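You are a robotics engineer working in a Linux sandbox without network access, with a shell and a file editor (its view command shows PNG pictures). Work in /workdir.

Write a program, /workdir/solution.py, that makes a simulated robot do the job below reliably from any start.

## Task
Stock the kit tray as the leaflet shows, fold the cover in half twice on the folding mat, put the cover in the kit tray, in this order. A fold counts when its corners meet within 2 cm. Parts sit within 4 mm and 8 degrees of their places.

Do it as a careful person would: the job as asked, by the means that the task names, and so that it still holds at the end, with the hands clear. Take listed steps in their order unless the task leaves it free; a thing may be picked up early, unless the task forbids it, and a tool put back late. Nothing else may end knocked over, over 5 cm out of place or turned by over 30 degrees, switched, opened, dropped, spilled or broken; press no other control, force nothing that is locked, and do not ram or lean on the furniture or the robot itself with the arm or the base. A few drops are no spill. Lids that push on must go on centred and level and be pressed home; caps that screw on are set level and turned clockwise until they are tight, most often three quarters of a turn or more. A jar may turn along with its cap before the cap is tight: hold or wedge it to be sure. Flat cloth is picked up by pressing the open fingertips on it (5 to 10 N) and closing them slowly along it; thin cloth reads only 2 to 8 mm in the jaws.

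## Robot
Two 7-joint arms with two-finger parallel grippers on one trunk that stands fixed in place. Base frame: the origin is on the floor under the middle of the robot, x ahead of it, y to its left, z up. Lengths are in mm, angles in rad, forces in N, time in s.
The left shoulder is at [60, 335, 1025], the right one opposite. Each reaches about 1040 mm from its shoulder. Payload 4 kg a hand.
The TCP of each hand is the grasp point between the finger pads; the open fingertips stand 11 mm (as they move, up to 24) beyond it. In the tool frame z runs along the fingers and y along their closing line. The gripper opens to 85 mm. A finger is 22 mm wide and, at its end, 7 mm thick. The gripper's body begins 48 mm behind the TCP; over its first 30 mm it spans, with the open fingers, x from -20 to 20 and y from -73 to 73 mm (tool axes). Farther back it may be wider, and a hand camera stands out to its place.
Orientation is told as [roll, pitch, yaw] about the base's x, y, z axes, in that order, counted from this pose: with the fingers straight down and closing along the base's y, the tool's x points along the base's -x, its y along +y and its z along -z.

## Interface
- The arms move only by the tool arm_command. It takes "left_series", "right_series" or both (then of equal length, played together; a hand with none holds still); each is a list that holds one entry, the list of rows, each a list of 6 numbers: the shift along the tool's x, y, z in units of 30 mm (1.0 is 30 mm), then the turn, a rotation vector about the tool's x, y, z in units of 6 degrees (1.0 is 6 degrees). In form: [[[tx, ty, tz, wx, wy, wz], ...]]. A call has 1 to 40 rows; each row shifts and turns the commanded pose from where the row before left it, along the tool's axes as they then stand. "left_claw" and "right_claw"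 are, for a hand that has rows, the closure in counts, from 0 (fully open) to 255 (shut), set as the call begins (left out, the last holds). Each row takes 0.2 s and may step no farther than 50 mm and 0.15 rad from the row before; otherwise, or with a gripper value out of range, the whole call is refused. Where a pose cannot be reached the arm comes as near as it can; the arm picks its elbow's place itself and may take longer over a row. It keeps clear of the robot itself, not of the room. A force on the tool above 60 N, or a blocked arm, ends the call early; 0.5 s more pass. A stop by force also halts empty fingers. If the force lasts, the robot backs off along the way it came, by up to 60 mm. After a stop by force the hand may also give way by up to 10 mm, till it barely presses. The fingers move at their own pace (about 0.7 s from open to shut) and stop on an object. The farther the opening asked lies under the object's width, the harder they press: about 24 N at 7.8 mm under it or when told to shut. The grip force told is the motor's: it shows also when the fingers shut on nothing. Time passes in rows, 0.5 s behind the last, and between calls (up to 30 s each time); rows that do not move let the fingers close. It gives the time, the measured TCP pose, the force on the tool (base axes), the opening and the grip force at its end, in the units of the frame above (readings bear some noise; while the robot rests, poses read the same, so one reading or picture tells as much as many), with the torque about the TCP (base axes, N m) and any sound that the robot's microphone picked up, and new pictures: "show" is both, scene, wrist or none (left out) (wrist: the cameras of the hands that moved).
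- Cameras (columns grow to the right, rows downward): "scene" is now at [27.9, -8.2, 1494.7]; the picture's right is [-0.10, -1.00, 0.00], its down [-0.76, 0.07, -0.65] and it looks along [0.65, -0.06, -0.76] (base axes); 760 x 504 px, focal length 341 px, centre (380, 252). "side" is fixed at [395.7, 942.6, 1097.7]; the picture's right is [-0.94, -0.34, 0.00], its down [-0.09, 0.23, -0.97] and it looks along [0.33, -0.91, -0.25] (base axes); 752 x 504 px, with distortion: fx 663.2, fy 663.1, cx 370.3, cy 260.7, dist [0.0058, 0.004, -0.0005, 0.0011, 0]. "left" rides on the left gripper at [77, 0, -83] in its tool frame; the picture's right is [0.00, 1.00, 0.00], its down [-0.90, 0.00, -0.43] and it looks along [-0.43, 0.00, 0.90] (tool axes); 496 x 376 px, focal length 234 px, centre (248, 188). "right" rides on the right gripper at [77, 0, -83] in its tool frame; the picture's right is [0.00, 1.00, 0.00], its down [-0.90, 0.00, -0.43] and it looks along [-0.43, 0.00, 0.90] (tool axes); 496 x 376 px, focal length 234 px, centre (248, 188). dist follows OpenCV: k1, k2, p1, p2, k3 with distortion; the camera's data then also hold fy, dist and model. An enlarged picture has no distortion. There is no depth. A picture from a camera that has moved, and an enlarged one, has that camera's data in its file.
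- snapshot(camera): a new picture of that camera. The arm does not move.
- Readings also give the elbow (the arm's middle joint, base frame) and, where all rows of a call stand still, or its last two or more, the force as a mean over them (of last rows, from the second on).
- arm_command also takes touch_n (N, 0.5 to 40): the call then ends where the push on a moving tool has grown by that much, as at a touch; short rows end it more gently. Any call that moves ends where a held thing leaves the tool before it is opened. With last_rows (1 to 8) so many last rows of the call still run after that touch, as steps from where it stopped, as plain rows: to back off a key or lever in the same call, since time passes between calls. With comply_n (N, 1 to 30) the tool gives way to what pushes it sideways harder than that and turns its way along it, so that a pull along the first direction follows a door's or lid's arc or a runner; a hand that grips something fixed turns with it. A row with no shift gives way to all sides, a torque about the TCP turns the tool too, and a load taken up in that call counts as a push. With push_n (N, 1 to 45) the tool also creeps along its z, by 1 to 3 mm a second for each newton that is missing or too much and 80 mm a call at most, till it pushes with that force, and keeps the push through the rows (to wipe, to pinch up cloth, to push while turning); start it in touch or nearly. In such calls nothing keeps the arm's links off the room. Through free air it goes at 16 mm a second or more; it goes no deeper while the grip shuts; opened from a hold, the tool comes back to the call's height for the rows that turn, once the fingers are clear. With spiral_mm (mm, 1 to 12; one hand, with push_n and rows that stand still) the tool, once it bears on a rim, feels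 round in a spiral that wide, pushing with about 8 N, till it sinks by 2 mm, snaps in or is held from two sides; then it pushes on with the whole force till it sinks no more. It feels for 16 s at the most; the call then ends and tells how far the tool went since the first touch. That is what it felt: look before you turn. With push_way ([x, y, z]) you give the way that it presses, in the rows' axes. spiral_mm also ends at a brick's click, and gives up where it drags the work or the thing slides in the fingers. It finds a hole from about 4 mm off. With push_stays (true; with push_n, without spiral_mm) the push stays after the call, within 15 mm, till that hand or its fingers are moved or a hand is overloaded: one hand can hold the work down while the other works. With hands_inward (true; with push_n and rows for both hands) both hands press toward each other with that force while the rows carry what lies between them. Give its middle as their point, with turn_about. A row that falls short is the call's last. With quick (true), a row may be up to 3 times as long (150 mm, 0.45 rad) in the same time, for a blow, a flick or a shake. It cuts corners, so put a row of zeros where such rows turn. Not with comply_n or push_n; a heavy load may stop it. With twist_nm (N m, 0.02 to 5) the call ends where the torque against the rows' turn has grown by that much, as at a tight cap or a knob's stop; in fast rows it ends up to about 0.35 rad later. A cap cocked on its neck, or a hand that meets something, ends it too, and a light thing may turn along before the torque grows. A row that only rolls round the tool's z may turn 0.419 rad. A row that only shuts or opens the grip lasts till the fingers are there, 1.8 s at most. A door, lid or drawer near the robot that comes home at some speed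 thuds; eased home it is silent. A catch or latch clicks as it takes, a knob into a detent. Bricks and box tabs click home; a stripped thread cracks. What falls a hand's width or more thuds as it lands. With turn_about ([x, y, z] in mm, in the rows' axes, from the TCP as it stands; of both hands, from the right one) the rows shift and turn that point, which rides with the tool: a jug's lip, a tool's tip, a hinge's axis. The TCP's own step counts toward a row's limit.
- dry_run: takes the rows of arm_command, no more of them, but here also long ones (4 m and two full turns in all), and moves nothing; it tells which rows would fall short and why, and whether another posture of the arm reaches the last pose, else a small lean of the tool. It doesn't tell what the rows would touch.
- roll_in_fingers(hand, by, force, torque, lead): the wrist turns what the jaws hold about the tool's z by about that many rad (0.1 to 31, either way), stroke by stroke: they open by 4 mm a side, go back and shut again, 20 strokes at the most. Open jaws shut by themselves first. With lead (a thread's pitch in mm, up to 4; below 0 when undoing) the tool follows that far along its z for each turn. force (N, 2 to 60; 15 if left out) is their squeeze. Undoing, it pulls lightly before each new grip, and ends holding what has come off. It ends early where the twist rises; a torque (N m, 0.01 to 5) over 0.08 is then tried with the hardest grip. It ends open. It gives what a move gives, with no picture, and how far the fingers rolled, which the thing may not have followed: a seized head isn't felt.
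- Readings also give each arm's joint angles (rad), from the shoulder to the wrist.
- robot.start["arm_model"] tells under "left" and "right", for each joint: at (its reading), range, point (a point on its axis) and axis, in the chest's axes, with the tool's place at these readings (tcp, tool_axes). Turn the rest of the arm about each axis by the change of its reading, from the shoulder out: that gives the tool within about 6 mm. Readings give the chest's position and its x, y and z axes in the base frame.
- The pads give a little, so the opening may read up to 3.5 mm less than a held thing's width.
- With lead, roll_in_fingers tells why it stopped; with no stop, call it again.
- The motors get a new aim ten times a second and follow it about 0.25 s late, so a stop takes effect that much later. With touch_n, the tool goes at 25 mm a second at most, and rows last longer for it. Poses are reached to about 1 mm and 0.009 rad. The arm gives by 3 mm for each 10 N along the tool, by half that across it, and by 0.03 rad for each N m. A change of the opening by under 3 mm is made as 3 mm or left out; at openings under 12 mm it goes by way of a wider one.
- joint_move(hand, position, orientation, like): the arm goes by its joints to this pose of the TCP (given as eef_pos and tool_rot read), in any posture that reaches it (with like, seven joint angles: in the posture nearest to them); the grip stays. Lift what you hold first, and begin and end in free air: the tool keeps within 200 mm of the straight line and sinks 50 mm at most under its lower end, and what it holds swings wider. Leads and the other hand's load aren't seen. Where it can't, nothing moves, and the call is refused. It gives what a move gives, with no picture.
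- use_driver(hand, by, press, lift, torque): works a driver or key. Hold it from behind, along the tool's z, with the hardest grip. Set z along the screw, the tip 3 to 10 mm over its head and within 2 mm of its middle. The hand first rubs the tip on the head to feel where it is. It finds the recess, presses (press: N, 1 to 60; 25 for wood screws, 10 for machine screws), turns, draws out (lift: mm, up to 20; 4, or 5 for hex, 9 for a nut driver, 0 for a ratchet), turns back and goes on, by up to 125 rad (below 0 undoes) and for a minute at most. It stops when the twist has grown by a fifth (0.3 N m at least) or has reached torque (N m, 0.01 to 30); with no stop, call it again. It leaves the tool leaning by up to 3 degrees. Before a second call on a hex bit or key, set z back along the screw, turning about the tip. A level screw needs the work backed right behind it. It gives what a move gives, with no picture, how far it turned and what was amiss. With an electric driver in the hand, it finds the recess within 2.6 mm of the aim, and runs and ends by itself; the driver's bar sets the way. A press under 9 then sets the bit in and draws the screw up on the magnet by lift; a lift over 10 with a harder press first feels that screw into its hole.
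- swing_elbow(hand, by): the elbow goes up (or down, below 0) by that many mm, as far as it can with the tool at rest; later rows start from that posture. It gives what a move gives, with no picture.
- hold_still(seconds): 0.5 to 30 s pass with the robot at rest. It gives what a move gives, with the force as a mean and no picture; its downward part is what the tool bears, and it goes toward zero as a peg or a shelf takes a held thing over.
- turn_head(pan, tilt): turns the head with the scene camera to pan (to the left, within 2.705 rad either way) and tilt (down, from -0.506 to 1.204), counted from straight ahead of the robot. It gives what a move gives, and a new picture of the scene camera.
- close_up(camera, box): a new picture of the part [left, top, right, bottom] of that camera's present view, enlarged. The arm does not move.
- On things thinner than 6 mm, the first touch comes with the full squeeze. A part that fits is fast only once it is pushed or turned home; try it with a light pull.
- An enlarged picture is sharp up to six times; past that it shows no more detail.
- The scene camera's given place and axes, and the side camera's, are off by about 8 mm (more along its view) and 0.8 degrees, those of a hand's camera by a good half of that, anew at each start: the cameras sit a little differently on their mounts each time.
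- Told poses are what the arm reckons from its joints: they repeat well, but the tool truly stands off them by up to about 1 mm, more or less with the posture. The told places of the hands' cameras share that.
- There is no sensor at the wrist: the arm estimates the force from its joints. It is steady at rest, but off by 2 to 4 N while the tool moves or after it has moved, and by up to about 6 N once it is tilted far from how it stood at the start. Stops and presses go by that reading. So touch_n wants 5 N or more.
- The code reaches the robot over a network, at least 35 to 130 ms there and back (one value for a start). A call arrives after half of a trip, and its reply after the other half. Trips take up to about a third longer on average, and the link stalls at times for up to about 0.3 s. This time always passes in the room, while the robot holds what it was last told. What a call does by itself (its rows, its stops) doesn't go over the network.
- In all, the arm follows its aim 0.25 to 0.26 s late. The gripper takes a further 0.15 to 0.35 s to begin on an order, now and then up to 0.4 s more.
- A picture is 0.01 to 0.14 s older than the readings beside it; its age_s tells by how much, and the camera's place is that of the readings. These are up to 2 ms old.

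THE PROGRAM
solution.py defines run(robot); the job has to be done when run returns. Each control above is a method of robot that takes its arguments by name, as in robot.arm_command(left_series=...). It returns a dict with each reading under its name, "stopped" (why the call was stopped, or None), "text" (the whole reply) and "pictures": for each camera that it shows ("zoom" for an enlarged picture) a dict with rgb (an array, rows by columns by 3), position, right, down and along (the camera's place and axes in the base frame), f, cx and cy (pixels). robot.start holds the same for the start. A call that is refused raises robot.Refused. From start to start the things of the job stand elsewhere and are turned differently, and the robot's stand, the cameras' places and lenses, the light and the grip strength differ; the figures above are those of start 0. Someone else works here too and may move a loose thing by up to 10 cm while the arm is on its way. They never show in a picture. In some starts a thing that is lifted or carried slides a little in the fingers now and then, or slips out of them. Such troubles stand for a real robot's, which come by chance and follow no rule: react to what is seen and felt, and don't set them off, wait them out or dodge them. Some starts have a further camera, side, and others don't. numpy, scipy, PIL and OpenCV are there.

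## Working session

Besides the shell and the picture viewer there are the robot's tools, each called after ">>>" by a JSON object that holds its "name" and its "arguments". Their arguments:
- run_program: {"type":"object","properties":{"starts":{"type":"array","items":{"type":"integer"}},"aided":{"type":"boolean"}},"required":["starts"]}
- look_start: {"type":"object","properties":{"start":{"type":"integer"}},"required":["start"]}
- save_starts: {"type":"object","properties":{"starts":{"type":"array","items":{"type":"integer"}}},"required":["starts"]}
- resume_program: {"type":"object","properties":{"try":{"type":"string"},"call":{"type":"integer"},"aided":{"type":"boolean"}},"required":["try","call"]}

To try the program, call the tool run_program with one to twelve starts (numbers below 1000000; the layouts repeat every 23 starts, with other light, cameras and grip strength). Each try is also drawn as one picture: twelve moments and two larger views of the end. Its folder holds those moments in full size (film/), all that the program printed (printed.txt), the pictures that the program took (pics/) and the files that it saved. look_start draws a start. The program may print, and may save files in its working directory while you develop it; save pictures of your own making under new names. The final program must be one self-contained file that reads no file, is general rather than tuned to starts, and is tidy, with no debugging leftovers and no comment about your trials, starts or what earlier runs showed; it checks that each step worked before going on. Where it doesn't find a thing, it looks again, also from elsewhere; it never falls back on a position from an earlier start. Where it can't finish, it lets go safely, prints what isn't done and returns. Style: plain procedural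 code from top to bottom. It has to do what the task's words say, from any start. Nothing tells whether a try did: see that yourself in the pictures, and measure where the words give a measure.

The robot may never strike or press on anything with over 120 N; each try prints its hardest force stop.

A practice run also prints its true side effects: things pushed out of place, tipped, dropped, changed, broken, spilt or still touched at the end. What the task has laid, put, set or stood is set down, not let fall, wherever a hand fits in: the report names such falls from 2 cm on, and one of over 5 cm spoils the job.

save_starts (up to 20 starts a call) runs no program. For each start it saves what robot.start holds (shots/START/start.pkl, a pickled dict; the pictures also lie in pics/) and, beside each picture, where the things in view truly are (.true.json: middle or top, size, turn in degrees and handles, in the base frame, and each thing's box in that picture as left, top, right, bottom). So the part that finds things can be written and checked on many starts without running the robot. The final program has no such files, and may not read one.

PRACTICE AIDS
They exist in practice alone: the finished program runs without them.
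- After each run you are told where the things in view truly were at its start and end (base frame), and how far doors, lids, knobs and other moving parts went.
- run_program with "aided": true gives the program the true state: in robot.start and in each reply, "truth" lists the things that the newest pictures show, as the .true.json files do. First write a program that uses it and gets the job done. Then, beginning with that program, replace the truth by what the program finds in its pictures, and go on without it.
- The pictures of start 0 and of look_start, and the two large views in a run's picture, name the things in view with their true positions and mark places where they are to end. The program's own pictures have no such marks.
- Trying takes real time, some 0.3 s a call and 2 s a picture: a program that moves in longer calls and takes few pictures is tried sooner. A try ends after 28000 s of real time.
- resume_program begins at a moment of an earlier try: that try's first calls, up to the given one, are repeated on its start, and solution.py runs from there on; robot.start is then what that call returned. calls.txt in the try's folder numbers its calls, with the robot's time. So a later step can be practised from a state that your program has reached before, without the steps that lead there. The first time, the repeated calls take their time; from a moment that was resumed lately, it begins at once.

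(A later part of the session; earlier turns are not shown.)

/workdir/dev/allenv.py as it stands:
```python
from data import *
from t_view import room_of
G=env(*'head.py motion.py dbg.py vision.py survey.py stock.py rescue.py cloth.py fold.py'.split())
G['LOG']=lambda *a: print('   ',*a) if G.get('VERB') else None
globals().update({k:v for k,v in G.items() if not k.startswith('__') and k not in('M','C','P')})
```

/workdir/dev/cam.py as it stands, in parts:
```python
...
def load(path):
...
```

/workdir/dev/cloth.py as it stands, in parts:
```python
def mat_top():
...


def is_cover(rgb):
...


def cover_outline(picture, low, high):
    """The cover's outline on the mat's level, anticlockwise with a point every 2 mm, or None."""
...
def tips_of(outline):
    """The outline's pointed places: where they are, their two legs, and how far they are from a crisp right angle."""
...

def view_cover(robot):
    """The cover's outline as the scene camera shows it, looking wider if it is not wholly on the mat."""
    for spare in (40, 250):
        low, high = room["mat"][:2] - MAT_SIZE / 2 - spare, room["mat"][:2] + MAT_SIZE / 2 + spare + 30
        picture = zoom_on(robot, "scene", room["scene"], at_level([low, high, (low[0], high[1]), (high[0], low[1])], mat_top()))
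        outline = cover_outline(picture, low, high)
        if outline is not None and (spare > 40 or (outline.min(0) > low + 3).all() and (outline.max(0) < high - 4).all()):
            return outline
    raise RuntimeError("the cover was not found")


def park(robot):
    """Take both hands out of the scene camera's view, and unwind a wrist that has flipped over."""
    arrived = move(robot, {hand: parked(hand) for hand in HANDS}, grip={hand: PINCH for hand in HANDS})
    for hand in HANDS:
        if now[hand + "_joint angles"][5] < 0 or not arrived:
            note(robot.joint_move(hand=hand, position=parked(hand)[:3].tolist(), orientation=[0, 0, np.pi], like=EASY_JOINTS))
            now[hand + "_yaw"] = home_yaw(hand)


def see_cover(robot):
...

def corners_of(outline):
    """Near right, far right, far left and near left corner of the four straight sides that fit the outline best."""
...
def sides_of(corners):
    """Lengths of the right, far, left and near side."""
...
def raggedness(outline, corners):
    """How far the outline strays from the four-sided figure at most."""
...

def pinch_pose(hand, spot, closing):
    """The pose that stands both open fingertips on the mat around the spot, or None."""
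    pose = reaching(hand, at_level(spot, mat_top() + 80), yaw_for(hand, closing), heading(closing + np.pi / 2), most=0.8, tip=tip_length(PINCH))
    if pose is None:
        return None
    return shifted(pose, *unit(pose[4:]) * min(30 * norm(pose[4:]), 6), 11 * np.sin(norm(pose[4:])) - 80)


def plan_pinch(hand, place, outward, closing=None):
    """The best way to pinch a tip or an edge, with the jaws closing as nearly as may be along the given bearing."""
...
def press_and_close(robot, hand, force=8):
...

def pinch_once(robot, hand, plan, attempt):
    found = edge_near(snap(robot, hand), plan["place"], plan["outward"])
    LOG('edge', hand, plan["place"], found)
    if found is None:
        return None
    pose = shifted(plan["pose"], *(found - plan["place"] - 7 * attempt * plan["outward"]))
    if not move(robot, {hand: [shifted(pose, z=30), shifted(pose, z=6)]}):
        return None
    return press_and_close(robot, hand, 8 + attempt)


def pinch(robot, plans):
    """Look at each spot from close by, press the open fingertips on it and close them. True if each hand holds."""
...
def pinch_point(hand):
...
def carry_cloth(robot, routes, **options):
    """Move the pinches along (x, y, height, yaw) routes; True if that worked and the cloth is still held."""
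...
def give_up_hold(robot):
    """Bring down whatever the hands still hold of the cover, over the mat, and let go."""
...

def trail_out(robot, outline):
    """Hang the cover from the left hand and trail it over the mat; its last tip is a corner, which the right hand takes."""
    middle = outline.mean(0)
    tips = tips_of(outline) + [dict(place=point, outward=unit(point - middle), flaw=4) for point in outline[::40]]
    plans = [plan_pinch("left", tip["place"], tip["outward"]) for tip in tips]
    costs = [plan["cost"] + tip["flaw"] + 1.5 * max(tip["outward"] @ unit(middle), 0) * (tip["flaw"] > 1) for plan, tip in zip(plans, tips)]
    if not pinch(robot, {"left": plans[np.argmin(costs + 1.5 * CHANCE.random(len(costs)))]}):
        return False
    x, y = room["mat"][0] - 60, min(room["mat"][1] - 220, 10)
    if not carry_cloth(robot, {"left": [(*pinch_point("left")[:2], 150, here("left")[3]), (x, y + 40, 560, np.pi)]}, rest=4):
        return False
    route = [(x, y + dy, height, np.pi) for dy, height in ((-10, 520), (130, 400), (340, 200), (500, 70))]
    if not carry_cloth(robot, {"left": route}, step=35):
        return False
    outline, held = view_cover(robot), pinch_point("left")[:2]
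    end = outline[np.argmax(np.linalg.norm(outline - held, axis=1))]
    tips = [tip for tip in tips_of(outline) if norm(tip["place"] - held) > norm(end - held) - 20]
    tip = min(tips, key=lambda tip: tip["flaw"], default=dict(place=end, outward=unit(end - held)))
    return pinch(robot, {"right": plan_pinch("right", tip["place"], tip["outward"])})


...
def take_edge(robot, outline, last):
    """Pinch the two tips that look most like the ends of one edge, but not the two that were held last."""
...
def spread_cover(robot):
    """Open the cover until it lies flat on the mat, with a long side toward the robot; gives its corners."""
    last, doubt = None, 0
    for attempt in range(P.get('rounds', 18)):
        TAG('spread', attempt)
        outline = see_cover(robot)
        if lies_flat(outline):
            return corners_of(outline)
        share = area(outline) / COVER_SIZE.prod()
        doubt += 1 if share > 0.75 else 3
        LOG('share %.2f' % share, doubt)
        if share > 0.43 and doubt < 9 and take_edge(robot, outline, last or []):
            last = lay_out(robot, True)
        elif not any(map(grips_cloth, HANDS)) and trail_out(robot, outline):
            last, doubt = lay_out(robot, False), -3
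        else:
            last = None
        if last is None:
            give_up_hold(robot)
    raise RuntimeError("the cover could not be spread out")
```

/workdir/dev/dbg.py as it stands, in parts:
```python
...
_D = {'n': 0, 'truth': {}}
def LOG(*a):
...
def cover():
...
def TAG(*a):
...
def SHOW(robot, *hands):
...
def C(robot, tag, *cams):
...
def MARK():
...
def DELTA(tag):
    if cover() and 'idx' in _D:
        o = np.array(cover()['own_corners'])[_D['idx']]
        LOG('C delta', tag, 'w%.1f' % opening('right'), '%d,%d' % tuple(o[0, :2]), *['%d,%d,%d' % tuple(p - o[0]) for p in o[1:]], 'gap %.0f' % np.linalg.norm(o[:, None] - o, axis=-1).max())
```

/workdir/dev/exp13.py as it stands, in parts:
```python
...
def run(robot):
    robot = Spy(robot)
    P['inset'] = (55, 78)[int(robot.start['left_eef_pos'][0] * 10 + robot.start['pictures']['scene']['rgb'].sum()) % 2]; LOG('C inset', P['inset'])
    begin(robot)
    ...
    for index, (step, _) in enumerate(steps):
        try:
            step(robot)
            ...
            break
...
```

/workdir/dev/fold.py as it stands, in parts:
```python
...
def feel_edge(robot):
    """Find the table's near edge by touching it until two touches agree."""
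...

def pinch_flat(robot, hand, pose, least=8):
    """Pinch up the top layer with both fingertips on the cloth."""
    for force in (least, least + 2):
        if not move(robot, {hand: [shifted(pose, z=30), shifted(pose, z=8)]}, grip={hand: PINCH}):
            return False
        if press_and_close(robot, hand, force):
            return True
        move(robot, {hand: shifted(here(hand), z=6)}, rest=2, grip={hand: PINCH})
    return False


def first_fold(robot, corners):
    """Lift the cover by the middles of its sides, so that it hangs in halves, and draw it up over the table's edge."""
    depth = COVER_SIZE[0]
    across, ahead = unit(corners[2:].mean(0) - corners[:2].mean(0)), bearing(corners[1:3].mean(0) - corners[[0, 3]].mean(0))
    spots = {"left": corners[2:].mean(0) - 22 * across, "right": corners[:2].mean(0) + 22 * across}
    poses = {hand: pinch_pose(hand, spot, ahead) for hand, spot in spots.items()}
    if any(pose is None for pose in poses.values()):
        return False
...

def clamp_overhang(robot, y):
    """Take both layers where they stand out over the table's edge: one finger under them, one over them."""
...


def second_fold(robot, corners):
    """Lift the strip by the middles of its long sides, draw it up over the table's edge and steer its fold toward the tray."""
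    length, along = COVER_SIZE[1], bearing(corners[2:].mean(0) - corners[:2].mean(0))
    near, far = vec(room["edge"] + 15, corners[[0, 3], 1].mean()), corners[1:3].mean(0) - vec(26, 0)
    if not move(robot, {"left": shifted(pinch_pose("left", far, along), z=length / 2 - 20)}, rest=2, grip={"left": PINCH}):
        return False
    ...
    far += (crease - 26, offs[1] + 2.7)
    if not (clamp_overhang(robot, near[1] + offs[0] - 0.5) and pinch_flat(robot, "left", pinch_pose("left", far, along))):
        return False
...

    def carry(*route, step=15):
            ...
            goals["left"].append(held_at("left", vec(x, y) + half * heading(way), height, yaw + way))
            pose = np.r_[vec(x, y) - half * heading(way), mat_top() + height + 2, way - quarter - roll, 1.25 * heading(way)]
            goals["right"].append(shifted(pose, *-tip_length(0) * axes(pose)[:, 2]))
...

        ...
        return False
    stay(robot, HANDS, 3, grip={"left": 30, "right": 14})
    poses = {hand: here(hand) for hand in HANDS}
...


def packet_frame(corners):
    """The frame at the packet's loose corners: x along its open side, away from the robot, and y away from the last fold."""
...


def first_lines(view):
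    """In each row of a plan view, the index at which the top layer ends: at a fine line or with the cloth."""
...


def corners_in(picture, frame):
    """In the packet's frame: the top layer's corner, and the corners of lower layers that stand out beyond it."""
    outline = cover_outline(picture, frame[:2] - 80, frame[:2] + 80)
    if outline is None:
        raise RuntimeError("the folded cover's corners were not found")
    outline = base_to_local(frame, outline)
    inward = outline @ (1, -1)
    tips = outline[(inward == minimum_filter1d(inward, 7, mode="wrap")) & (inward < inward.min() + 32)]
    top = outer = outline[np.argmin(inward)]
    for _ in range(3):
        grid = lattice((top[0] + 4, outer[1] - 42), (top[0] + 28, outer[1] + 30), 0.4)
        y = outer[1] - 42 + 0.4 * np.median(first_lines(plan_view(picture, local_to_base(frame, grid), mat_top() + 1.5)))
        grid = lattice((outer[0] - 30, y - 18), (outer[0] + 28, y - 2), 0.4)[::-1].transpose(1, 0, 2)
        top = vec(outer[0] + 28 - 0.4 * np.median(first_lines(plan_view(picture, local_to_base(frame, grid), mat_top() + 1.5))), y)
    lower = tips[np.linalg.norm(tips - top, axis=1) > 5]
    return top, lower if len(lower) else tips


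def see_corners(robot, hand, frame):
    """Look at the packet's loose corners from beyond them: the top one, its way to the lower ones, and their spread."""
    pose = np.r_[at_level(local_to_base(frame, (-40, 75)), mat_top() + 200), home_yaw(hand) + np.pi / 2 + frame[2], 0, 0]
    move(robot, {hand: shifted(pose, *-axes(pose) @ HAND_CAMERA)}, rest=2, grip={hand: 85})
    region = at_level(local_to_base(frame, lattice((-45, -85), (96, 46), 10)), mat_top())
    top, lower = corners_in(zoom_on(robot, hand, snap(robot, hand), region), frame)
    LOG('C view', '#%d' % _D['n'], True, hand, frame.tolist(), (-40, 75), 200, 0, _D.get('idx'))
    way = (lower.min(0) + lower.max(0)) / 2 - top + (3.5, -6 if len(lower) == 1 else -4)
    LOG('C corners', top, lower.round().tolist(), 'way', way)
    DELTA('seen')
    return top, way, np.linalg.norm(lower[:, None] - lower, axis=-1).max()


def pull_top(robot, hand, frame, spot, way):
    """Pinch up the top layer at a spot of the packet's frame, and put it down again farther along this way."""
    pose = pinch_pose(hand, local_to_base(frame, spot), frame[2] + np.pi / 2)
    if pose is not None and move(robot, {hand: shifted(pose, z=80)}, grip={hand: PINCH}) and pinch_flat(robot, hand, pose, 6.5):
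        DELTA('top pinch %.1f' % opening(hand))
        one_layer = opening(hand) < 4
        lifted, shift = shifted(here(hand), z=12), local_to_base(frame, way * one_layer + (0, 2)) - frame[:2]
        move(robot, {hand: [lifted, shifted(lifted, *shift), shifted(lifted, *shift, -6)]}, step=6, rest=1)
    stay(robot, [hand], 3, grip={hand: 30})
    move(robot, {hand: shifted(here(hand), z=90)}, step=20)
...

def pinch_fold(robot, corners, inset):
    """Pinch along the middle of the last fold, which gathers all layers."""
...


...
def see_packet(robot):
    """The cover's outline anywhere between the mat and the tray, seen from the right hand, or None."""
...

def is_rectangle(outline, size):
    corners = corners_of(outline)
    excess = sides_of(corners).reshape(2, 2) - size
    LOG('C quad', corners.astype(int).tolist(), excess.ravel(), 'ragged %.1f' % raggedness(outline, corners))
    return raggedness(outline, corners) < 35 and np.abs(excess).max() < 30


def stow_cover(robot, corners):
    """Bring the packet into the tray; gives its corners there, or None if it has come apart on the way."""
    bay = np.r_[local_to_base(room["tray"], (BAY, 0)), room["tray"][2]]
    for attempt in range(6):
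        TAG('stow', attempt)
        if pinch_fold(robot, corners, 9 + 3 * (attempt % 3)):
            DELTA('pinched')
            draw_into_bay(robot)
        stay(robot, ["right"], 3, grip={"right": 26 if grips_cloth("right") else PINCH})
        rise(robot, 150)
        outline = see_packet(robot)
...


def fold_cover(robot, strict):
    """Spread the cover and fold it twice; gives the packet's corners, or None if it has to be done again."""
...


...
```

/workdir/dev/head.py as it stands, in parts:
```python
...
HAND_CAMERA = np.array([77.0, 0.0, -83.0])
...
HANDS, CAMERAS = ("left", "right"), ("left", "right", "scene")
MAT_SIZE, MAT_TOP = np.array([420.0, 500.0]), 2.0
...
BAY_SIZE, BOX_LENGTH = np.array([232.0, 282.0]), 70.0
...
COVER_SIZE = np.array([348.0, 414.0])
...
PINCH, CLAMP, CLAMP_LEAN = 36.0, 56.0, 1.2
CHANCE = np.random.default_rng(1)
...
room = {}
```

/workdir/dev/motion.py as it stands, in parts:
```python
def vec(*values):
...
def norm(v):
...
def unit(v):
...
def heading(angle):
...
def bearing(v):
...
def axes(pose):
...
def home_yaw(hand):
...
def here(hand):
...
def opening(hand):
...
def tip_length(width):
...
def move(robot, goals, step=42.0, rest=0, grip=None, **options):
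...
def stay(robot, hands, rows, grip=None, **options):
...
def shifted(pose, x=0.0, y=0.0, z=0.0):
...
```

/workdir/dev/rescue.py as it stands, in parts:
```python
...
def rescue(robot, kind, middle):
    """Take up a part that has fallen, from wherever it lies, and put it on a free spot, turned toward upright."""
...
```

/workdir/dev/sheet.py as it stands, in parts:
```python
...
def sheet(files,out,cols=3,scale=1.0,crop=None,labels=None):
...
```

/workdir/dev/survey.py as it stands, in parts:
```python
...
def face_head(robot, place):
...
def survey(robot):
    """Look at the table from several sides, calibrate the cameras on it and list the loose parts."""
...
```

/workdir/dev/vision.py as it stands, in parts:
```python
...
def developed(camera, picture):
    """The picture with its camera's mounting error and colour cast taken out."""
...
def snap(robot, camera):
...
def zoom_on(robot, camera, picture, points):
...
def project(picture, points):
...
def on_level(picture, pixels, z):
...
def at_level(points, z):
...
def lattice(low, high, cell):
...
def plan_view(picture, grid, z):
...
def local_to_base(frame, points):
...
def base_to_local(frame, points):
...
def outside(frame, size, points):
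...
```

```bash
cd /workdir/dev; python t_flat.py 047 050 051 052 > /tmp/flat.txt; wc -l /tmp/flat.txt; cat > t_strip.py <<'EOF'
from allenv import *
import pickle
D=pickle.load(open('/tmp/flat.pkl','rb'))
F=[];Ls=[]
side=int(sys.argv[1])
for e in D:
    G['room'].clear(); G['room'].update(e['room']); room=G['room']
    pic=developed('scene',e['strip_pic']); s=e['strip']; a,b=((0,1),(3,2))[side]
    c=vec(490,s[[a,b],1].mean())
    grid=lattice(c-(50,55),c+(50,55),0.5)
    im=np.clip(plan_view(pic,grid,mat_top()+2)[::-1,::-1,::-1]*1.2,0,255).astype(np.uint8).copy()
    for k,col in ((a,(0,0,255)),(b,(255,0,0))):
        p=on_level(pic,project(pic,s[k]),mat_top()+2)[:2]
        q=((c+(50,55)-p)/0.5).astype(int); cv2.circle(im,(int(q[1]),int(q[0])),3,col,1)
    pk=e.get('packet')
    F.append(im); Ls.append(e['run'][1:]+(' %d,%d,%d'%tuple(pk[b]-pk[a]) if pk is not None else ''))
sheet(F,'/tmp/a.png',9,1.0,labels=Ls)
EOF
python t_strip.py 0
```

```text
53 /tmp/flat.txt
```

View /tmp/a.png

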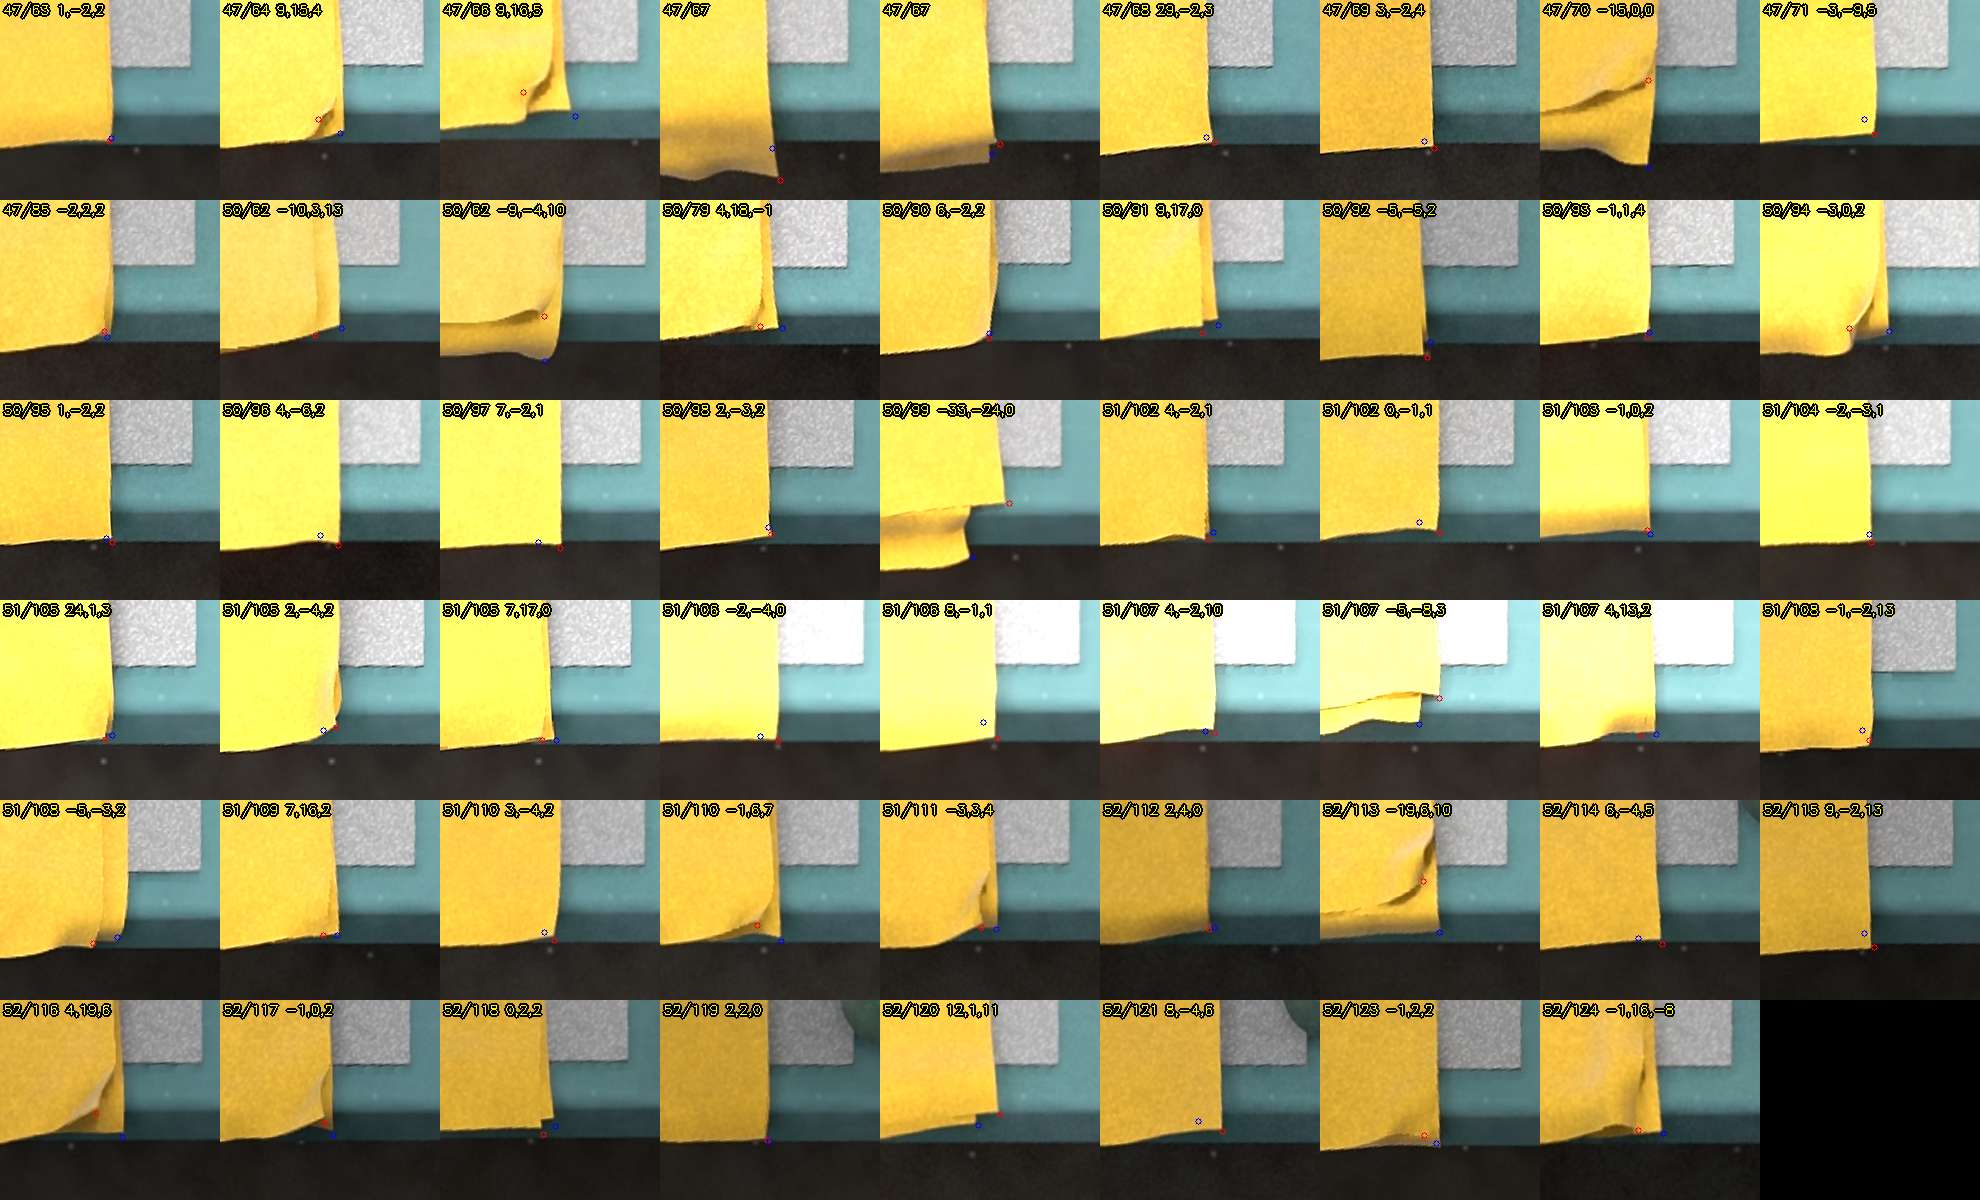

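```bash
cd /workdir/dev; cat > t_strip2.py <<'EOF'
from allenv import *
import pickle
D=pickle.load(open('/tmp/flat.pkl','rb'))
def top_short(picture, place):
    grid = lattice(place - (25, 18), place + (50, 18), 0.4)[::-1].transpose(1, 0, 2)
    view = plan_view(picture, grid, mat_top() + 1.5)
    return 0.4 * np.median(np.argmin(is_cover(view), axis=1) - first_lines(view))
out=[]
for e in D:
    G['room'].clear(); G['room'].update(e['room']); room=G['room']
    pic=developed('scene',e['strip_pic']); s=e['strip']; h=e['hang']
    low, high = room["mat"][:2] - MAT_SIZE / 2 - 40, room["mat"][:2] + MAT_SIZE / 2 + 70
    o=cover_outline(pic,low,high); c=corners_of(o); pk=e.get('packet')
    ov=lambda c:(489-c[0])+max(0,741-c[2])*0.9
    for side,(k,a,b,sg) in enumerate(((0,0,1,1),(3,3,2,-1))):
        d=top_short(pic,c[k]+(0,32*sg))
        out.append((d,'%s %s short %4.1f width %3.0f | hang %+3d strip N-F %+3d'%(e['run'],'RL'[side],d,sides_of(c)[2*side],h[a,2]-h[b,2],ov(s[a])-ov(s[b]))+(' pac F-N %d,%d,%d'%tuple(pk[b]-pk[a]) if pk is not None else '')))
for d,l in sorted(out)[::-1][:45]: print(l)
print()
for d,l in sorted(out,key=lambda o:-float(o[1].split('width')[1].split()[0]))[:12]: print(l)
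EOF
python t_strip2.py
```

```text
050/99 R short 32.0 width 176 | hang +23 strip N-F -32 pac F-N -33,-24,0
047/70 R short 27.0 width 178 | hang +18 strip N-F -42 pac F-N -15,0,0
050/62 R short 18.8 width 175 | hang +31 strip N-F -33 pac F-N -9,-4,10
052/120 L short 16.0 width 169 | hang +11 strip N-F -16 pac F-N -10,15,-1
051/107 R short 15.2 width 178 | hang +27 strip N-F -12 pac F-N -5,-8,3
052/113 R short 14.8 width 174 | hang +12 strip N-F -28 pac F-N -19,6,10
050/62 L short  8.0 width 179 | hang +18 strip N-F -13 pac F-N -6,-3,4
050/62 L short  5.8 width 162 | hang +23 strip N-F -23 pac F-N -1,-5,-9
051/110 R short  5.6 width 175 | hang  +7 strip N-F  -8 pac F-N -1,6,7
052/116 R short  5.4 width 171 | hang  -4 strip N-F  -4 pac F-N 4,19,6
050/93 L short  5.4 width 174 | hang  +7 strip N-F  -4 pac F-N -1,23,0
052/124 R short  5.0 width 173 | hang +20 strip N-F  -1 pac F-N -1,16,-8
051/108 L short  4.8 width 177 | hang +18 strip N-F -14 pac F-N -3,-5,-3
052/123 R short  4.6 width 169 | hang +17 strip N-F  -9 pac F-N -1,2,2
050/96 R short  4.4 width 175 | hang -11 strip N-F  +6 pac F-N 4,-6,2
051/104 R short  4.2 width 179 | hang  -6 strip N-F  +0 pac F-N -2,-3,1
051/111 R short  4.0 width 167 | hang  +9 strip N-F  -5 pac F-N -3,3,4
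051/110 R short  4.0 width 179 | hang  -2 strip N-F  +5 pac F-N 3,-4,2
051/109 R short  4.0 width 171 | hang  +7 strip N-F  +0 pac F-N 7,16,2
051/107 R short  4.0 width 173 | hang  -1 strip N-F  +0 pac F-N 4,13,2
051/106 R short  4.0 width 181 | hang  -3 strip N-F  +8 pac F-N 8,-1,1
051/102 R short  4.0 width 173 | hang  -3 strip N-F  +1 pac F-N 4,-2,1
050/99 L short  4.0 width 173 | hang  -2 strip N-F  -1 pac F-N 1,36,-9
050/94 R short  4.0 width 165 | hang  -1 strip N-F  +0 pac F-N -3,0,2
050/79 R short  4.0 width 176 | hang  +0 strip N-F  -1 pac F-N 4,18,-1
050/62 R short  4.0 width 169 | hang  -6 strip N-F  +3 pac F-N -10,3,13
047/85 R short  4.0 width 170 | hang  +3 strip N-F  -8 pac F-N -2,2,2
047/64 R short  4.0 width 171 | hang  +5 strip N-F  -3 pac F-N 9,15,4
052/114 R short  3.8 width 180 | hang  -2 strip N-F  +0 pac F-N 6,-4,5
052/124 L short  3.6 width 179 | hang  -9 strip N-F  +1 pac F-N 1,10,-7
052/123 L short  3.6 width 175 | hang -16 strip N-F  +2 pac F-N 5,0,-17
052/119 R short  3.6 width 173 | hang  +3 strip N-F  +0 pac F-N 2,2,0
052/119 L short  3.6 width 176 | hang  -2 strip N-F  -1 pac F-N -1,12,-12
052/117 R short  3.6 width 172 | hang  +6 strip N-F  -4 pac F-N -1,0,2
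052/115 R short  3.6 width 178 | hang -11 strip N-F  +5 pac F-N 9,-2,13
052/114 L short  3.6 width 170 | hang  +3 strip N-F  -1 pac F-N -1,9,-1
051/110 L short  3.6 width 175 | hang  +0 strip N-F  -1 pac F-N 5,22,10
051/108 R short  3.6 width 175 | hang  -8 strip N-F  +2 pac F-N -1,-2,13
051/108 R short  3.6 width 167 | hang  -4 strip N-F  +0 pac F-N -5,-3,2
051/108 L short  3.6 width 175 | hang  +1 strip N-F  -6 pac F-N 7,22,1
051/107 L short  3.6 width 177 | hang  -1 strip N-F  -4 pac F-N 5,21,1
051/107 L short  3.6 width 173 | hang  -2 strip N-F  +0 pac F-N 10,24,5
051/106 R short  3.6 width 176 | hang  +0 strip N-F  +2 pac F-N -2,-4,0
051/106 L short  3.6 width 176 | hang  -6 strip N-F  +0 pac F-N 10,27,-3
051/102 L short  3.6 width 176 | hang  -6 strip N-F  +4 pac F-N 9,10,-4

047/66 R short  3.2 width 195 | hang  +5 strip N-F  -4 pac F-N 9,16,5
050/91 R short  3.2 width 187 | hang  -8 strip N-F  +4 pac F-N 9,17,0
051/102 R short  3.2 width 184 | hang  -3 strip N-F  +5 pac F-N 0,-1,1
052/118 R short  3.2 width 183 | hang  -8 strip N-F  +4 pac F-N 0,2,2
052/116 L short  3.2 width 182 | hang  -9 strip N-F  +3 pac F-N -1,-1,-9
050/95 R short  2.8 width 181 | hang -12 strip N-F  +2 pac F-N 1,-2,2
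051/106 R short  4.0 width 181 | hang  -3 strip N-F  +8 pac F-N 8,-1,1
052/114 R short  3.8 width 180 | hang  -2 strip N-F  +0 pac F-N 6,-4,5
047/71 L short  2.4 width 179 | hang  -4 strip N-F  +3 pac F-N 8,19,7
050/62 L short  8.0 width 179 | hang +18 strip N-F -13 pac F-N -6,-3,4
051/104 R short  4.2 width 179 | hang  -6 strip N-F  +0 pac F-N -2,-3,1
051/105 R short  2.8 width 179 | hang  +1 strip N-F  +0 pac F-N 24,1,3
```

```bash
cd /workdir/dev; cp fold.py fold_v13.py; cp cloth.py cloth_v13.py; python - <<'EOF'
s=open('cloth.py').read()
old=s[s.index('def view_cover(robot):'):s.index('def park(robot):')]
new='''def look_at_mat(robot, spare=40):
    """An enlarged picture of the mat and this much around it, and the low and high corner of that region."""
    low, high = room["mat"][:2] - MAT_SIZE / 2 - spare, room["mat"][:2] + MAT_SIZE / 2 + spare + 30
    return zoom_on(robot, "scene", room["scene"], at_level([low, high, (low[0], high[1]), (high[0], low[1])], mat_top())), low, high


def view_cover(robot):
    """The cover's outline as the scene camera shows it, looking wider if it is not wholly on the mat."""
    for spare in (40, 250):
        picture, low, high = look_at_mat(robot, spare)
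        outline = cover_outline(picture, low, high)
        if outline is not None and (spare > 40 or (outline.min(0) > low + 3).all() and (outline.max(0) < high - 4).all()):
            return outline
    raise RuntimeError("the cover was not found")


'''
s=s.replace(old,new)
s=s.replace('''def pinch_pose(hand, spot, closing):''','''def is_rectangle(outline, size):
    corners = corners_of(outline)
    excess = sides_of(corners).reshape(2, 2) - size
    LOG('C quad', corners.astype(int).tolist(), excess.ravel(), 'ragged %.1f' % raggedness(outline, corners))
    return raggedness(outline, corners) < 35 and np.abs(excess).max() < 30


def is_folded(outline):
    return is_rectangle(outline, COVER_SIZE / (2, 1)) or is_rectangle(outline, COVER_SIZE / 2)


def corner_frame(corners):
    """The frame at the folded cover's near left, loose corners: x away from the robot, and y away from the cover."""
    return np.r_[corners[3], bearing(corners[2:].mean(0) - corners[:2].mean(0)) - np.pi / 2]


def pinch_pose(hand, spot, closing):''')
s=s.replace('''def pinch_once(robot''','''def pinch_flat(robot, hand, pose, least=8):
    """Pinch up the top layer with both fingertips on the cloth."""
    for force in (least, least + 2):
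        if not move(robot, {hand: [shifted(pose, z=30), shifted(pose, z=8)]}, grip={hand: PINCH}):
            return False
        if press_and_close(robot, hand, force):
            return True
        move(robot, {hand: shifted(here(hand), z=6)}, rest=2, grip={hand: PINCH})
    return False


def pinch_top(robot, hand, frame, spot):
    """Lightly pinch up the folded cover's top layer at this spot of the frame."""
    pose = pinch_pose(hand, local_to_base(frame, spot), frame[2] + np.pi / 2)
    return pose is not None and move(robot, {hand: shifted(pose, z=80)}, grip={hand: PINCH}) and pinch_flat(robot, hand, pose, 6.5)


def pinch_once(robot''')
old=s[s.index('def trail_out(robot, outline):'):s.index('    x, y = room["mat"][0] - 60, min(')]
new='''def take_up(robot, outline):
    """Pinch the cover with the left hand: by its top layer if it is folded, else by a tip that looks like a corner."""
    if is_folded(outline) and pinch_top(robot, "left", corner_frame(corners_of(outline)), (55, -55)):
        return True
    middle = outline.mean(0)
    tips = tips_of(outline) + [dict(place=point, outward=unit(point - middle), flaw=4) for point in outline[::40]]
    plans = [plan_pinch("left", tip["place"], tip["outward"]) for tip in tips]
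    costs = [plan["cost"] + tip["flaw"] + 1.5 * max(tip["outward"] @ unit(middle), 0) * (tip["flaw"] > 1) for plan, tip in zip(plans, tips)]
    return pinch(robot, {"left": plans[np.argmin(costs + 1.5 * CHANCE.random(len(costs)))]})


def trail_out(robot):
    """Hang the cover from the left hand and trail it over the mat; its last tip is a corner, which the right hand takes."""
'''
s=s.replace(old,new)
s=s.replace("P.get('rounds', 18)","18")
s=s.replace("if share > 0.43 and doubt < 9 and take_edge(","if share > 0.43 and doubt < 9 and not is_folded(outline) and take_edge(")
s=s.replace("and trail_out(robot, outline):","and take_up(robot, outline) and trail_out(robot):")
open('cloth.py','w').write(s)

s=open('fold.py').read()
s=s.replace(s[s.index('def pinch_flat('):s.index('def first_fold(')],'')
s=s.replace(s[s.index('def is_rectangle('):s.index('def stow_cover(')],'')
s=s.replace(s[s.index('def packet_frame('):s.index('def first_lines(')],'')
fl=s[s.index('def first_lines('):s.index('def corners_in(')]
s=s.replace(fl,'')
s=s.replace('packet_frame','corner_frame')
s=s.replace('def first_fold(',fl+'''def near_edges(picture, frame, low, high):
    """The x at which the top layer, and that at which the whole cover, ends toward the robot in this box of the frame."""
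    grid = lattice(low, high, 0.4)[::-1].transpose(1, 0, 2)
    view = plan_view(picture, local_to_base(frame, grid), mat_top() + 1.5)
    return grid[0, 0, 0] - 0.4 * np.median([first_lines(view), np.argmin(is_cover(view), axis=1)], axis=1)


def loose_tips(picture, frame):
    """The corners that show in the packet's outline near the frame's origin, in that frame."""
    outline = cover_outline(picture, frame[:2] - 80, frame[:2] + 80)
    if outline is None:
        return np.zeros((1, 2))
    outline = base_to_local(frame, outline)
    inward = outline @ (1, -1)
    return outline[(inward == minimum_filter1d(inward, 7, mode="wrap")) & (inward < inward.min() + 32)]


def first_fold(''')
s=s.replace('def clamp_overhang(','''def halves_meet(robot, corners):
    """Whether the strip's top layer comes as far as the lower one at both its ends."""
    picture = look_at_mat(robot)[0]
    ends = [near_edges(picture, np.r_[place, 0], (-25, -18), (50, 18)) for place in (corners[0] + (0, 32), corners[3] - (0, 32))]
    LOG('C halves', [round(top - whole) for top, whole in ends])
    return all(top - whole < 12 for top, whole in ends)


def top_lead(robot, frame):
    """How far the packet's upper half reaches past the lower one at the loose corners; below 0 if it falls short."""
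    picture = look_at_mat(robot)[0]
    tips = loose_tips(picture, frame)
    right, left = tips[np.argmin(tips[:, 1])], tips[np.argmax(tips[:, 1])]
    top = near_edges(picture, frame, right - (12, 34), (max(left[0], right[0]) + 22, right[1] - 12))[0]
    return (left - right).mean() * (1 if top - right[0] > max((left - right)[0] / 2, 7) else -1)


def clamp_overhang(''')
s=s.replace('near[1] + offs[0] - 0.5)','near[1] + offs[0] + 16)')
old=s[s.index('            pose = np.r_[vec(x, y) - half * heading(way)'):s.index('    stay(robot, HANDS, 3, grip={"left": 30, "right": 14})')]
new='''            pose = np.r_[vec(x, y) - half * heading(way), mat_top() + height + 2, way - quarter - roll, (1.0 if roll else 1.25) * heading(way)]
            goals["right"].append(shifted(pose, *-tip_length(0) * axes(pose)[:, 2]))
        return all(pose is not None for pose in goals["left"]) and move(robot, goals, step=step) and all(map(grips_cloth, HANDS))

    edge, lane, high, roll = room["edge"], min(room["mat"][1] + 90, 290), length / 2 + 14, 0.6
    goal = vec(room["tray"][0] + 9 - 0.3 * max(room["mat"][1] - 170, 0), room["mat"][1] - 218)
    lift = (x, y, 20, 0, 0), (x + 30, y, 120, 0, 0)
    for attempt in range(4):
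        bend = [(goal[0] - 110 + 110 * np.sin(way), lane - 110 + 110 * np.cos(way), 14, quarter - way, roll) for way in np.linspace(0, quarter, 7)]
        if not (carry(*lift, (x + 40, y, high, 0, 0), step=20)
                and carry((x + 20, lane, high, quarter / 3, 0), (x - 30, lane, high, quarter * 2 / 3, 0), (edge - 52, lane, high, quarter, 0),
                          (edge - 52, lane, 70, quarter, 0), step=25)
                and carry((edge + 23, lane, 35, quarter, roll / 2), (edge + 83, lane, 16, quarter, roll), bend[0])
                and carry(*bend[1:])
                and carry((*goal, 14, 0, roll))):
            return False
        lead = top_lead(robot, np.r_[goal + (-92, 180), 0])
        DELTA('laid %d roll %.2f lead %.0f' % (attempt, roll, lead))
        if -6 < lead < 11:
            break
        lift = (*goal + (-20, 38), 70, 0, roll / 2), (*goal + (-90, 138), 160, 0, 0)
        roll = np.clip(roll + (lead - 3) / 35, 0.1, 1.45)
'''
s=s.replace(old,new)
s=s.replace('''    """Lift the strip by the middles of its long sides, draw it up over the table's edge and steer its fold toward the tray."""''','''    """Lift the strip by the middles of its long sides, draw it up over the table's edge and steer its fold toward the tray.

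    The right hand's roll shifts one half against the other, so the strip is laid anew until its corners meet.
    """''')
old=s[s.index('def corners_in('):s.index('def pinch_fold(')]
new='''def corners_in(picture, frame):
    """In the packet's frame: the top layer's corner, and the corners of lower layers that stand out beyond it."""
    tips = loose_tips(picture, frame)
    top = outer = tips[np.argmin(tips @ (1, -1))]
    for _ in range(3):
        grid = lattice((top[0] + 4, outer[1] - 42), (top[0] + 28, outer[1] + 30), 0.4)
        y = outer[1] - 42 + 0.4 * np.median(first_lines(plan_view(picture, local_to_base(frame, grid), mat_top() + 1.5)))
        top = vec(near_edges(picture, frame, (outer[0] - 30, y - 18), (outer[0] + 28, y - 2))[0], y)
    lower = tips[np.linalg.norm(tips - top, axis=1) > 5]
    return top + (-2.5, 4.5), lower if len(lower) else tips


def see_corners(robot, hand, frame):
    """Look at the packet's loose corners from beyond them."""
    pose = np.r_[at_level(local_to_base(frame, (-40, 75)), mat_top() + 200), home_yaw(hand) + np.pi / 2 + frame[2], 0, 0]
    move(robot, {hand: shifted(pose, *-axes(pose) @ HAND_CAMERA)}, rest=2, grip={hand: 85})
    region = at_level(local_to_base(frame, lattice((-45, -85), (96, 46), 10)), mat_top())
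    return corners_in(zoom_on(robot, hand, snap(robot, hand), region), frame)


def span_of(points):
    return np.linalg.norm(points[:, None] - points, axis=-1).max()


def pull_top(robot, hand, frame, spot, way):
    """Pinch up the top layer at a spot of the packet's frame, and put it down again farther along this way."""
    if pinch_top(robot, hand, frame, spot):
        DELTA('top pinch %.1f' % opening(hand))
        one_layer = opening(hand) < 4
        lifted, shift = shifted(here(hand), z=12), local_to_base(frame, way * one_layer + (0, 2)) - frame[:2]
        move(robot, {hand: [lifted, shifted(lifted, *shift), shifted(lifted, *shift, -6)]}, step=6, rest=1)
    stay(robot, [hand], 3, grip={hand: 30})
    move(robot, {hand: shifted(here(hand), z=90)}, step=20)


def match_corners(robot, hand, corners, limit):
    """Draw the top layer's corner onto the lower ones; true if all the corners that show then meet within the limit."""
    frame = corner_frame(corners)
    for attempt in range(4):
        top, lower = see_corners(robot, hand, frame)
        way = (lower.min(0) + lower.max(0)) / 2 - top
        LOG('C view', '#%d' % _D['n'], True, hand, frame.tolist(), (-40, 75), 200, 0, _D.get('idx'))
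        LOG('C corners', top, lower.round().tolist(), 'way', way, 'est %.1f' % span_of(np.r_[[top], lower]))
        DELTA('seen')
        if span_of(np.r_[[top], lower]) < limit:
            return True
        if attempt == 3 or span_of(lower) > limit or way[0] < -16 - 6 * attempt:
            return False
        pull_top(robot, hand, frame, top + (48, -60), way)


'''
s=s.replace(old,new)
old=s[s.index('def fold_cover('):]
new='''def fetch_back(robot):
    """If the cover has left the mat for the tray, lift it out by its top layer and bring it back."""
    for attempt in range(3):
        outline = see_packet(robot)
        if outline is None or outside(room["mat"], MAT_SIZE, outline.mean(0)) < 0:
            return
        TAG('fetch', attempt)
        frame = corner_frame(corners_of(outline))
        if pinch_top(robot, "right", frame, base_to_local(frame, outline.mean(0)) * (0.65 + 0.2 * attempt)):
            carry_cloth(robot, {"right": [(*pinch_point("right")[:2], height, here("right")[3]) for height in (100, 430)]}, step=25)
        give_up_hold(robot)


def fold_cover(robot, limit):
    """Spread the cover and fold it twice; gives the packet's corners, or None if it has to be done again."""
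    corners = spread_cover(robot)
    C(robot, 'flat')
    MARK()
    TAG('fold 1')
    if not first_fold(robot, corners):
        return None
    outline = see_cover(robot)
    C(robot, 'strip')
    TAG('fold 2')
    corners = corners_of(outline)
    if not (is_rectangle(outline, COVER_SIZE / (2, 1)) and halves_meet(robot, corners) and second_fold(robot, corners)):
        return None
    outline = see_cover(robot)
    C(robot, 'packet')
    TAG('match')
    if not (is_rectangle(outline, COVER_SIZE / 2) and match_corners(robot, "left", corners_of(outline), limit)):
        return None
    outline = see_cover(robot)
    C(robot, 'tidy')
    return corners_of(outline) if is_rectangle(outline, COVER_SIZE / 2) else None


def pack_cover(robot):
    """Fold the cover and stow it, all over again and a little less fussily each time that its corners do not meet."""
    park(robot)
    feel_edge(robot)
    room["scene"] = developed("scene", face_head(robot, room["mat"][:2] - vec(0, 100)))
    LOG('ROOM', {k: v for k, v in room.items() if k not in ('arm_model', 'scene')})
    for limit in (12, 13, 14, 16, 18, 20, 20):
        corners = fold_cover(robot, limit + 1)
        if corners is not None:
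            corners = stow_cover(robot, corners)
            if corners is not None and match_corners(robot, "right", corners, limit):
                return
            fetch_back(robot)
        LOG('C again')
        give_up_hold(robot)
    raise RuntimeError("the cover's corners could not be made to meet")
'''
s=s.replace(old,new)
open('fold.py','w').write(s)

s=open('exp13.py').read()
s=s.replace([l for l in s.split('\n') if "P['inset']" in l][0]+'\n','')
open('main.py','w').write(s)
s=open('dbg.py').read()
s=s.replace("LOG('C delta', tag,","LOG('C delta', tag, 'acw' if (_D['idx'][1] - _D['idx'][0]) % 4 == 1 else 'cw',")
open('dbg.py','w').write(s)
EOF
cat > fin.py <<'EOF'
# builds the final program (no logging) into the given file
import re,sys
parts='head.py motion.py vision.py survey.py stock.py rescue.py cloth.py fold.py main.py'.split()
out=[]
for l in ''.join(open('/workdir/dev/'+p).read() for p in parts).split('\n'):
    if re.match(r'\s*(LOG\(|TAG\(|C\(robot|DELTA\(|MARK\(|SHOW\(|robot = Spy)',l): continue
    out.append(l)
open(sys.argv[1],'w').write('\n'.join(out))
EOF
python fin.py /tmp/final.py; python -m py_compile /tmp/final.py; python names.py /tmp/final.py; grep -nE "_D|P\[|LOG" /tmp/final.py; wc -l /tmp/final.py
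```

```text
unused local rest in move
unused local leg in move
unused local rows in stay
unused local cell in lattice
unused local z in agreement
unused local z in find_rectangle
unused local raised in fit_rim
unused local span in fit_rim
unused local state in lambda
unused local trim in solid
unused local loose in find_parts
unused local grey in balance_colours
unused local grid in right_edge
unused local mat in survey
unused local table in survey
unused local knuckle in hand_points
unused local way in carry_to
unused local marks in seat_part
unused local near in stock_part
unused local heights in label_is_upright
unused local points in misses
unused local tops in find_stray_reel
unused local hole in sits_in_place
unused local run in cover_outline
unused local local in corners_of
unused local stroke in lay_down
unused local skimming in lay_down
unused local middle in take_up
unused local last in take_edge
unused local square in lay_out
unused local width in abreast
unused local points in abreast
unused local side in abreast
unused local attempt in spread_cover
unused local route in abreast
unused local side in abreast
unused local picture in halves_meet
unused local attempt in second_fold
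unused local inset in pinch_fold
unused local x in draw_into_bay
unused local y in draw_into_bay
unused globals ['run']
15:HAND_DOWN = np.diag([-1.0, 1.0, -1.0])
73:    return turn([pose[5], -pose[4], 0]) @ turn([0, 0, pose[3]]) @ HAND_DOWN
82:            Rotation.from_euler("xyz", now[hand + "_tool_rot"]).as_matrix() @ HAND_DOWN)
1830 /tmp/final.py
```

```bash
cd /workdir/dev; python - <<'EOF'
s=open('fold.py').read()
s=s.replace('''            carry_cloth(robot, {"right": [(*pinch_point("right")[:2], height, here("right")[3]) for height in (100, 430)]}, step=25)''','''            carry_cloth(robot, {"right": [(*pinch_point("right")[:2], 120, here("right")[3])]}, step=15)''')
old=s[s.index('    for limit in (12, 13'):]
new='''    for attempt, limit in enumerate((12, 13, 14, 16, 18, 20, 20)):
        if attempt:
            LOG('C again')
            give_up_hold(robot)
            fetch_back(robot)
        corners = fold_cover(robot, limit + 1)
        corners = None if corners is None else stow_cover(robot, corners)
        if corners is not None and match_corners(robot, "right", corners, limit):
            return
    raise RuntimeError("the cover's corners could not be made to meet")
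'''
s=s.replace(old,new)
s=s.replace('''        if outline is None:
            break
        LOG('C bay', outside(bay, BAY_SIZE, outline).max())
        corners = corners_of(outline)
        if not is_rectangle(outline, COVER_SIZE / 2):
            return None
        if outside(bay, BAY_SIZE, outline).max() < 6:
            return corners
    raise RuntimeError("the folded cover could not be put into the tray")
''','''        if outline is None or not is_rectangle(outline, COVER_SIZE / 2):
            break
        LOG('C bay', outside(bay, BAY_SIZE, outline).max())
        corners = corners_of(outline)
        if outside(bay, BAY_SIZE, outline).max() < 6:
            return corners
    return None
''')
s=s.replace("gives its corners there, or None if it has come apart on the way.","gives its corners there, or None if it has come apart or will not go in.")
open('fold.py','w').write(s)
EOF
sed -n '/^def stow_cover/,/^def fetch_back/p' fold.py; cat > ../dev/mkd.sh <<'EOF'
#!/bin/bash
cd /workdir; dev/mk.sh dev/head.py dev/motion.py dev/dbg.py dev/vision.py dev/survey.py dev/stock.py dev/rescue.py dev/cloth.py dev/fold.py ${1:-dev/main.py}; python dev/names.py solution.py | grep -v "unused local"
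EOF
chmod +x mkd.sh; ./mkd.sh; python t_acc.py | awk '{print}' | head -5; python - <<'EOF'
import sys; sys.path.insert(0,'/workdir/dev')
from allenv import *
import pickle
D=pickle.load(open('/tmp/flat.pkl','rb'))
n=0
for e in D:
    G['room'].clear(); G['room'].update(e['room']); room=G['room']
    pic=developed('scene',e['strip_pic'])
    low, high = room["mat"][:2] - MAT_SIZE / 2 - 40, room["mat"][:2] + MAT_SIZE / 2 + 70
    G['look_at_mat']=lambda r,s=40:(pic,low,high)
    o=cover_outline(pic,low,high)
    if not halves_meet(None,corners_of(o)): print('reject',e['run'])
V=pickle.load(open('/tmp/laid.pkl','rb'))
for v in V:
    G['room'].clear(); G['room'].update(v['room']); room=G['room']
    G['look_at_mat']=lambda r,s=40:(v['pic'],0,0)
    goal = vec(room["tray"][0] + 9 - 0.3 * max(room["mat"][1] - 170, 0), room["mat"][1] - 218)
    r=v['rel']; t=((r[2]+r[3]-r[0]-r[1])/2)[:2]
    print('%d:%d'%(t.mean(),top_lead(None,np.r_[goal+(-92,180),0])),end='  ')
EOF
```

```text
def stow_cover(robot, corners):
    """Bring the packet into the tray; gives its corners there, or None if it has come apart or will not go in."""
    bay = np.r_[local_to_base(room["tray"], (BAY, 0)), room["tray"][2]]
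    for attempt in range(6):
        TAG('stow', attempt)
        if pinch_fold(robot, corners, 9 + 3 * (attempt % 3)):
            DELTA('pinched')
            draw_into_bay(robot)
        stay(robot, ["right"], 3, grip={"right": 26 if grips_cloth("right") else PINCH})
        rise(robot, 150)
        outline = see_packet(robot)
        DELTA('end')
        C(robot, 'end', 'none')
        if outline is None or not is_rectangle(outline, COVER_SIZE / 2):
            break
        LOG('C bay', outside(bay, BAY_SIZE, outline).max())
        corners = corners_of(outline)
        if outside(bay, BAY_SIZE, outline).max() < 6:
            return corners
    return None


def fetch_back(robot):
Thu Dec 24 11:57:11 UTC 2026
unused globals ['P', '_pickle', '_time', 'run']
050/93 #335 r est  1.8 way  3.5 spr  0.0 TRUE 14.2 (13.9) top [5, -6] lower [[5, -1]] | 11,-8,2 8,-6,3 0,0,5 3,-9,7
050/97 #251 l est  2.2 way  3.8 spr  0.0 TRUE 20.9 (16.8) top [5, -10] lower [[5, -6]] | 1,-6,0 7,-9,1 10,0,18 4,-15,11
051/111 #341 r est  2.5 way  1.3 spr  0.0 TRUE 17.9 (16.5) top [8, -15] lower [[5, -9]] | 5,-4,9 1,-2,12 17,0,19 6,-10,10
051/111 #323 l est  2.5 way  4.3 spr  0.0 TRUE 16.3 (15.6) top [7, -18] lower [[7, -13]] | 5,-12,8 2,-9,12 17,-4,16 4,-13,12
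050/95 #348 l est  2.9 way  3.2 spr  0.0 TRUE 20.9 (14.6) top [14, 3] lower [[13, 10]] | 20,2,0 21,1,2 12,9,4 15,-4,19
reject 047/70
reject 050/62
reject 050/99
reject 051/107
reject 052/113
reject 052/120
41:35  16:17  -12:-18  16:14  32:33  50:50  -6:0  27:33  15:20  35:36  -14:-19  33:35  15:21  34:37  -15:0  32:35  13:19  35:0  -20:-24  34:38  23:26  34:35  -3:0  17:18  8:0  28:33  -26:-25  0:0  15:11  6:0  -22:-15  7:11  29:31  11:17  -13:0  27:30  38:41  16:21  -16:-20  36:37  9:9  24:24  -26:-23  4:0  68:50  40:30  11:0  50:45  
```

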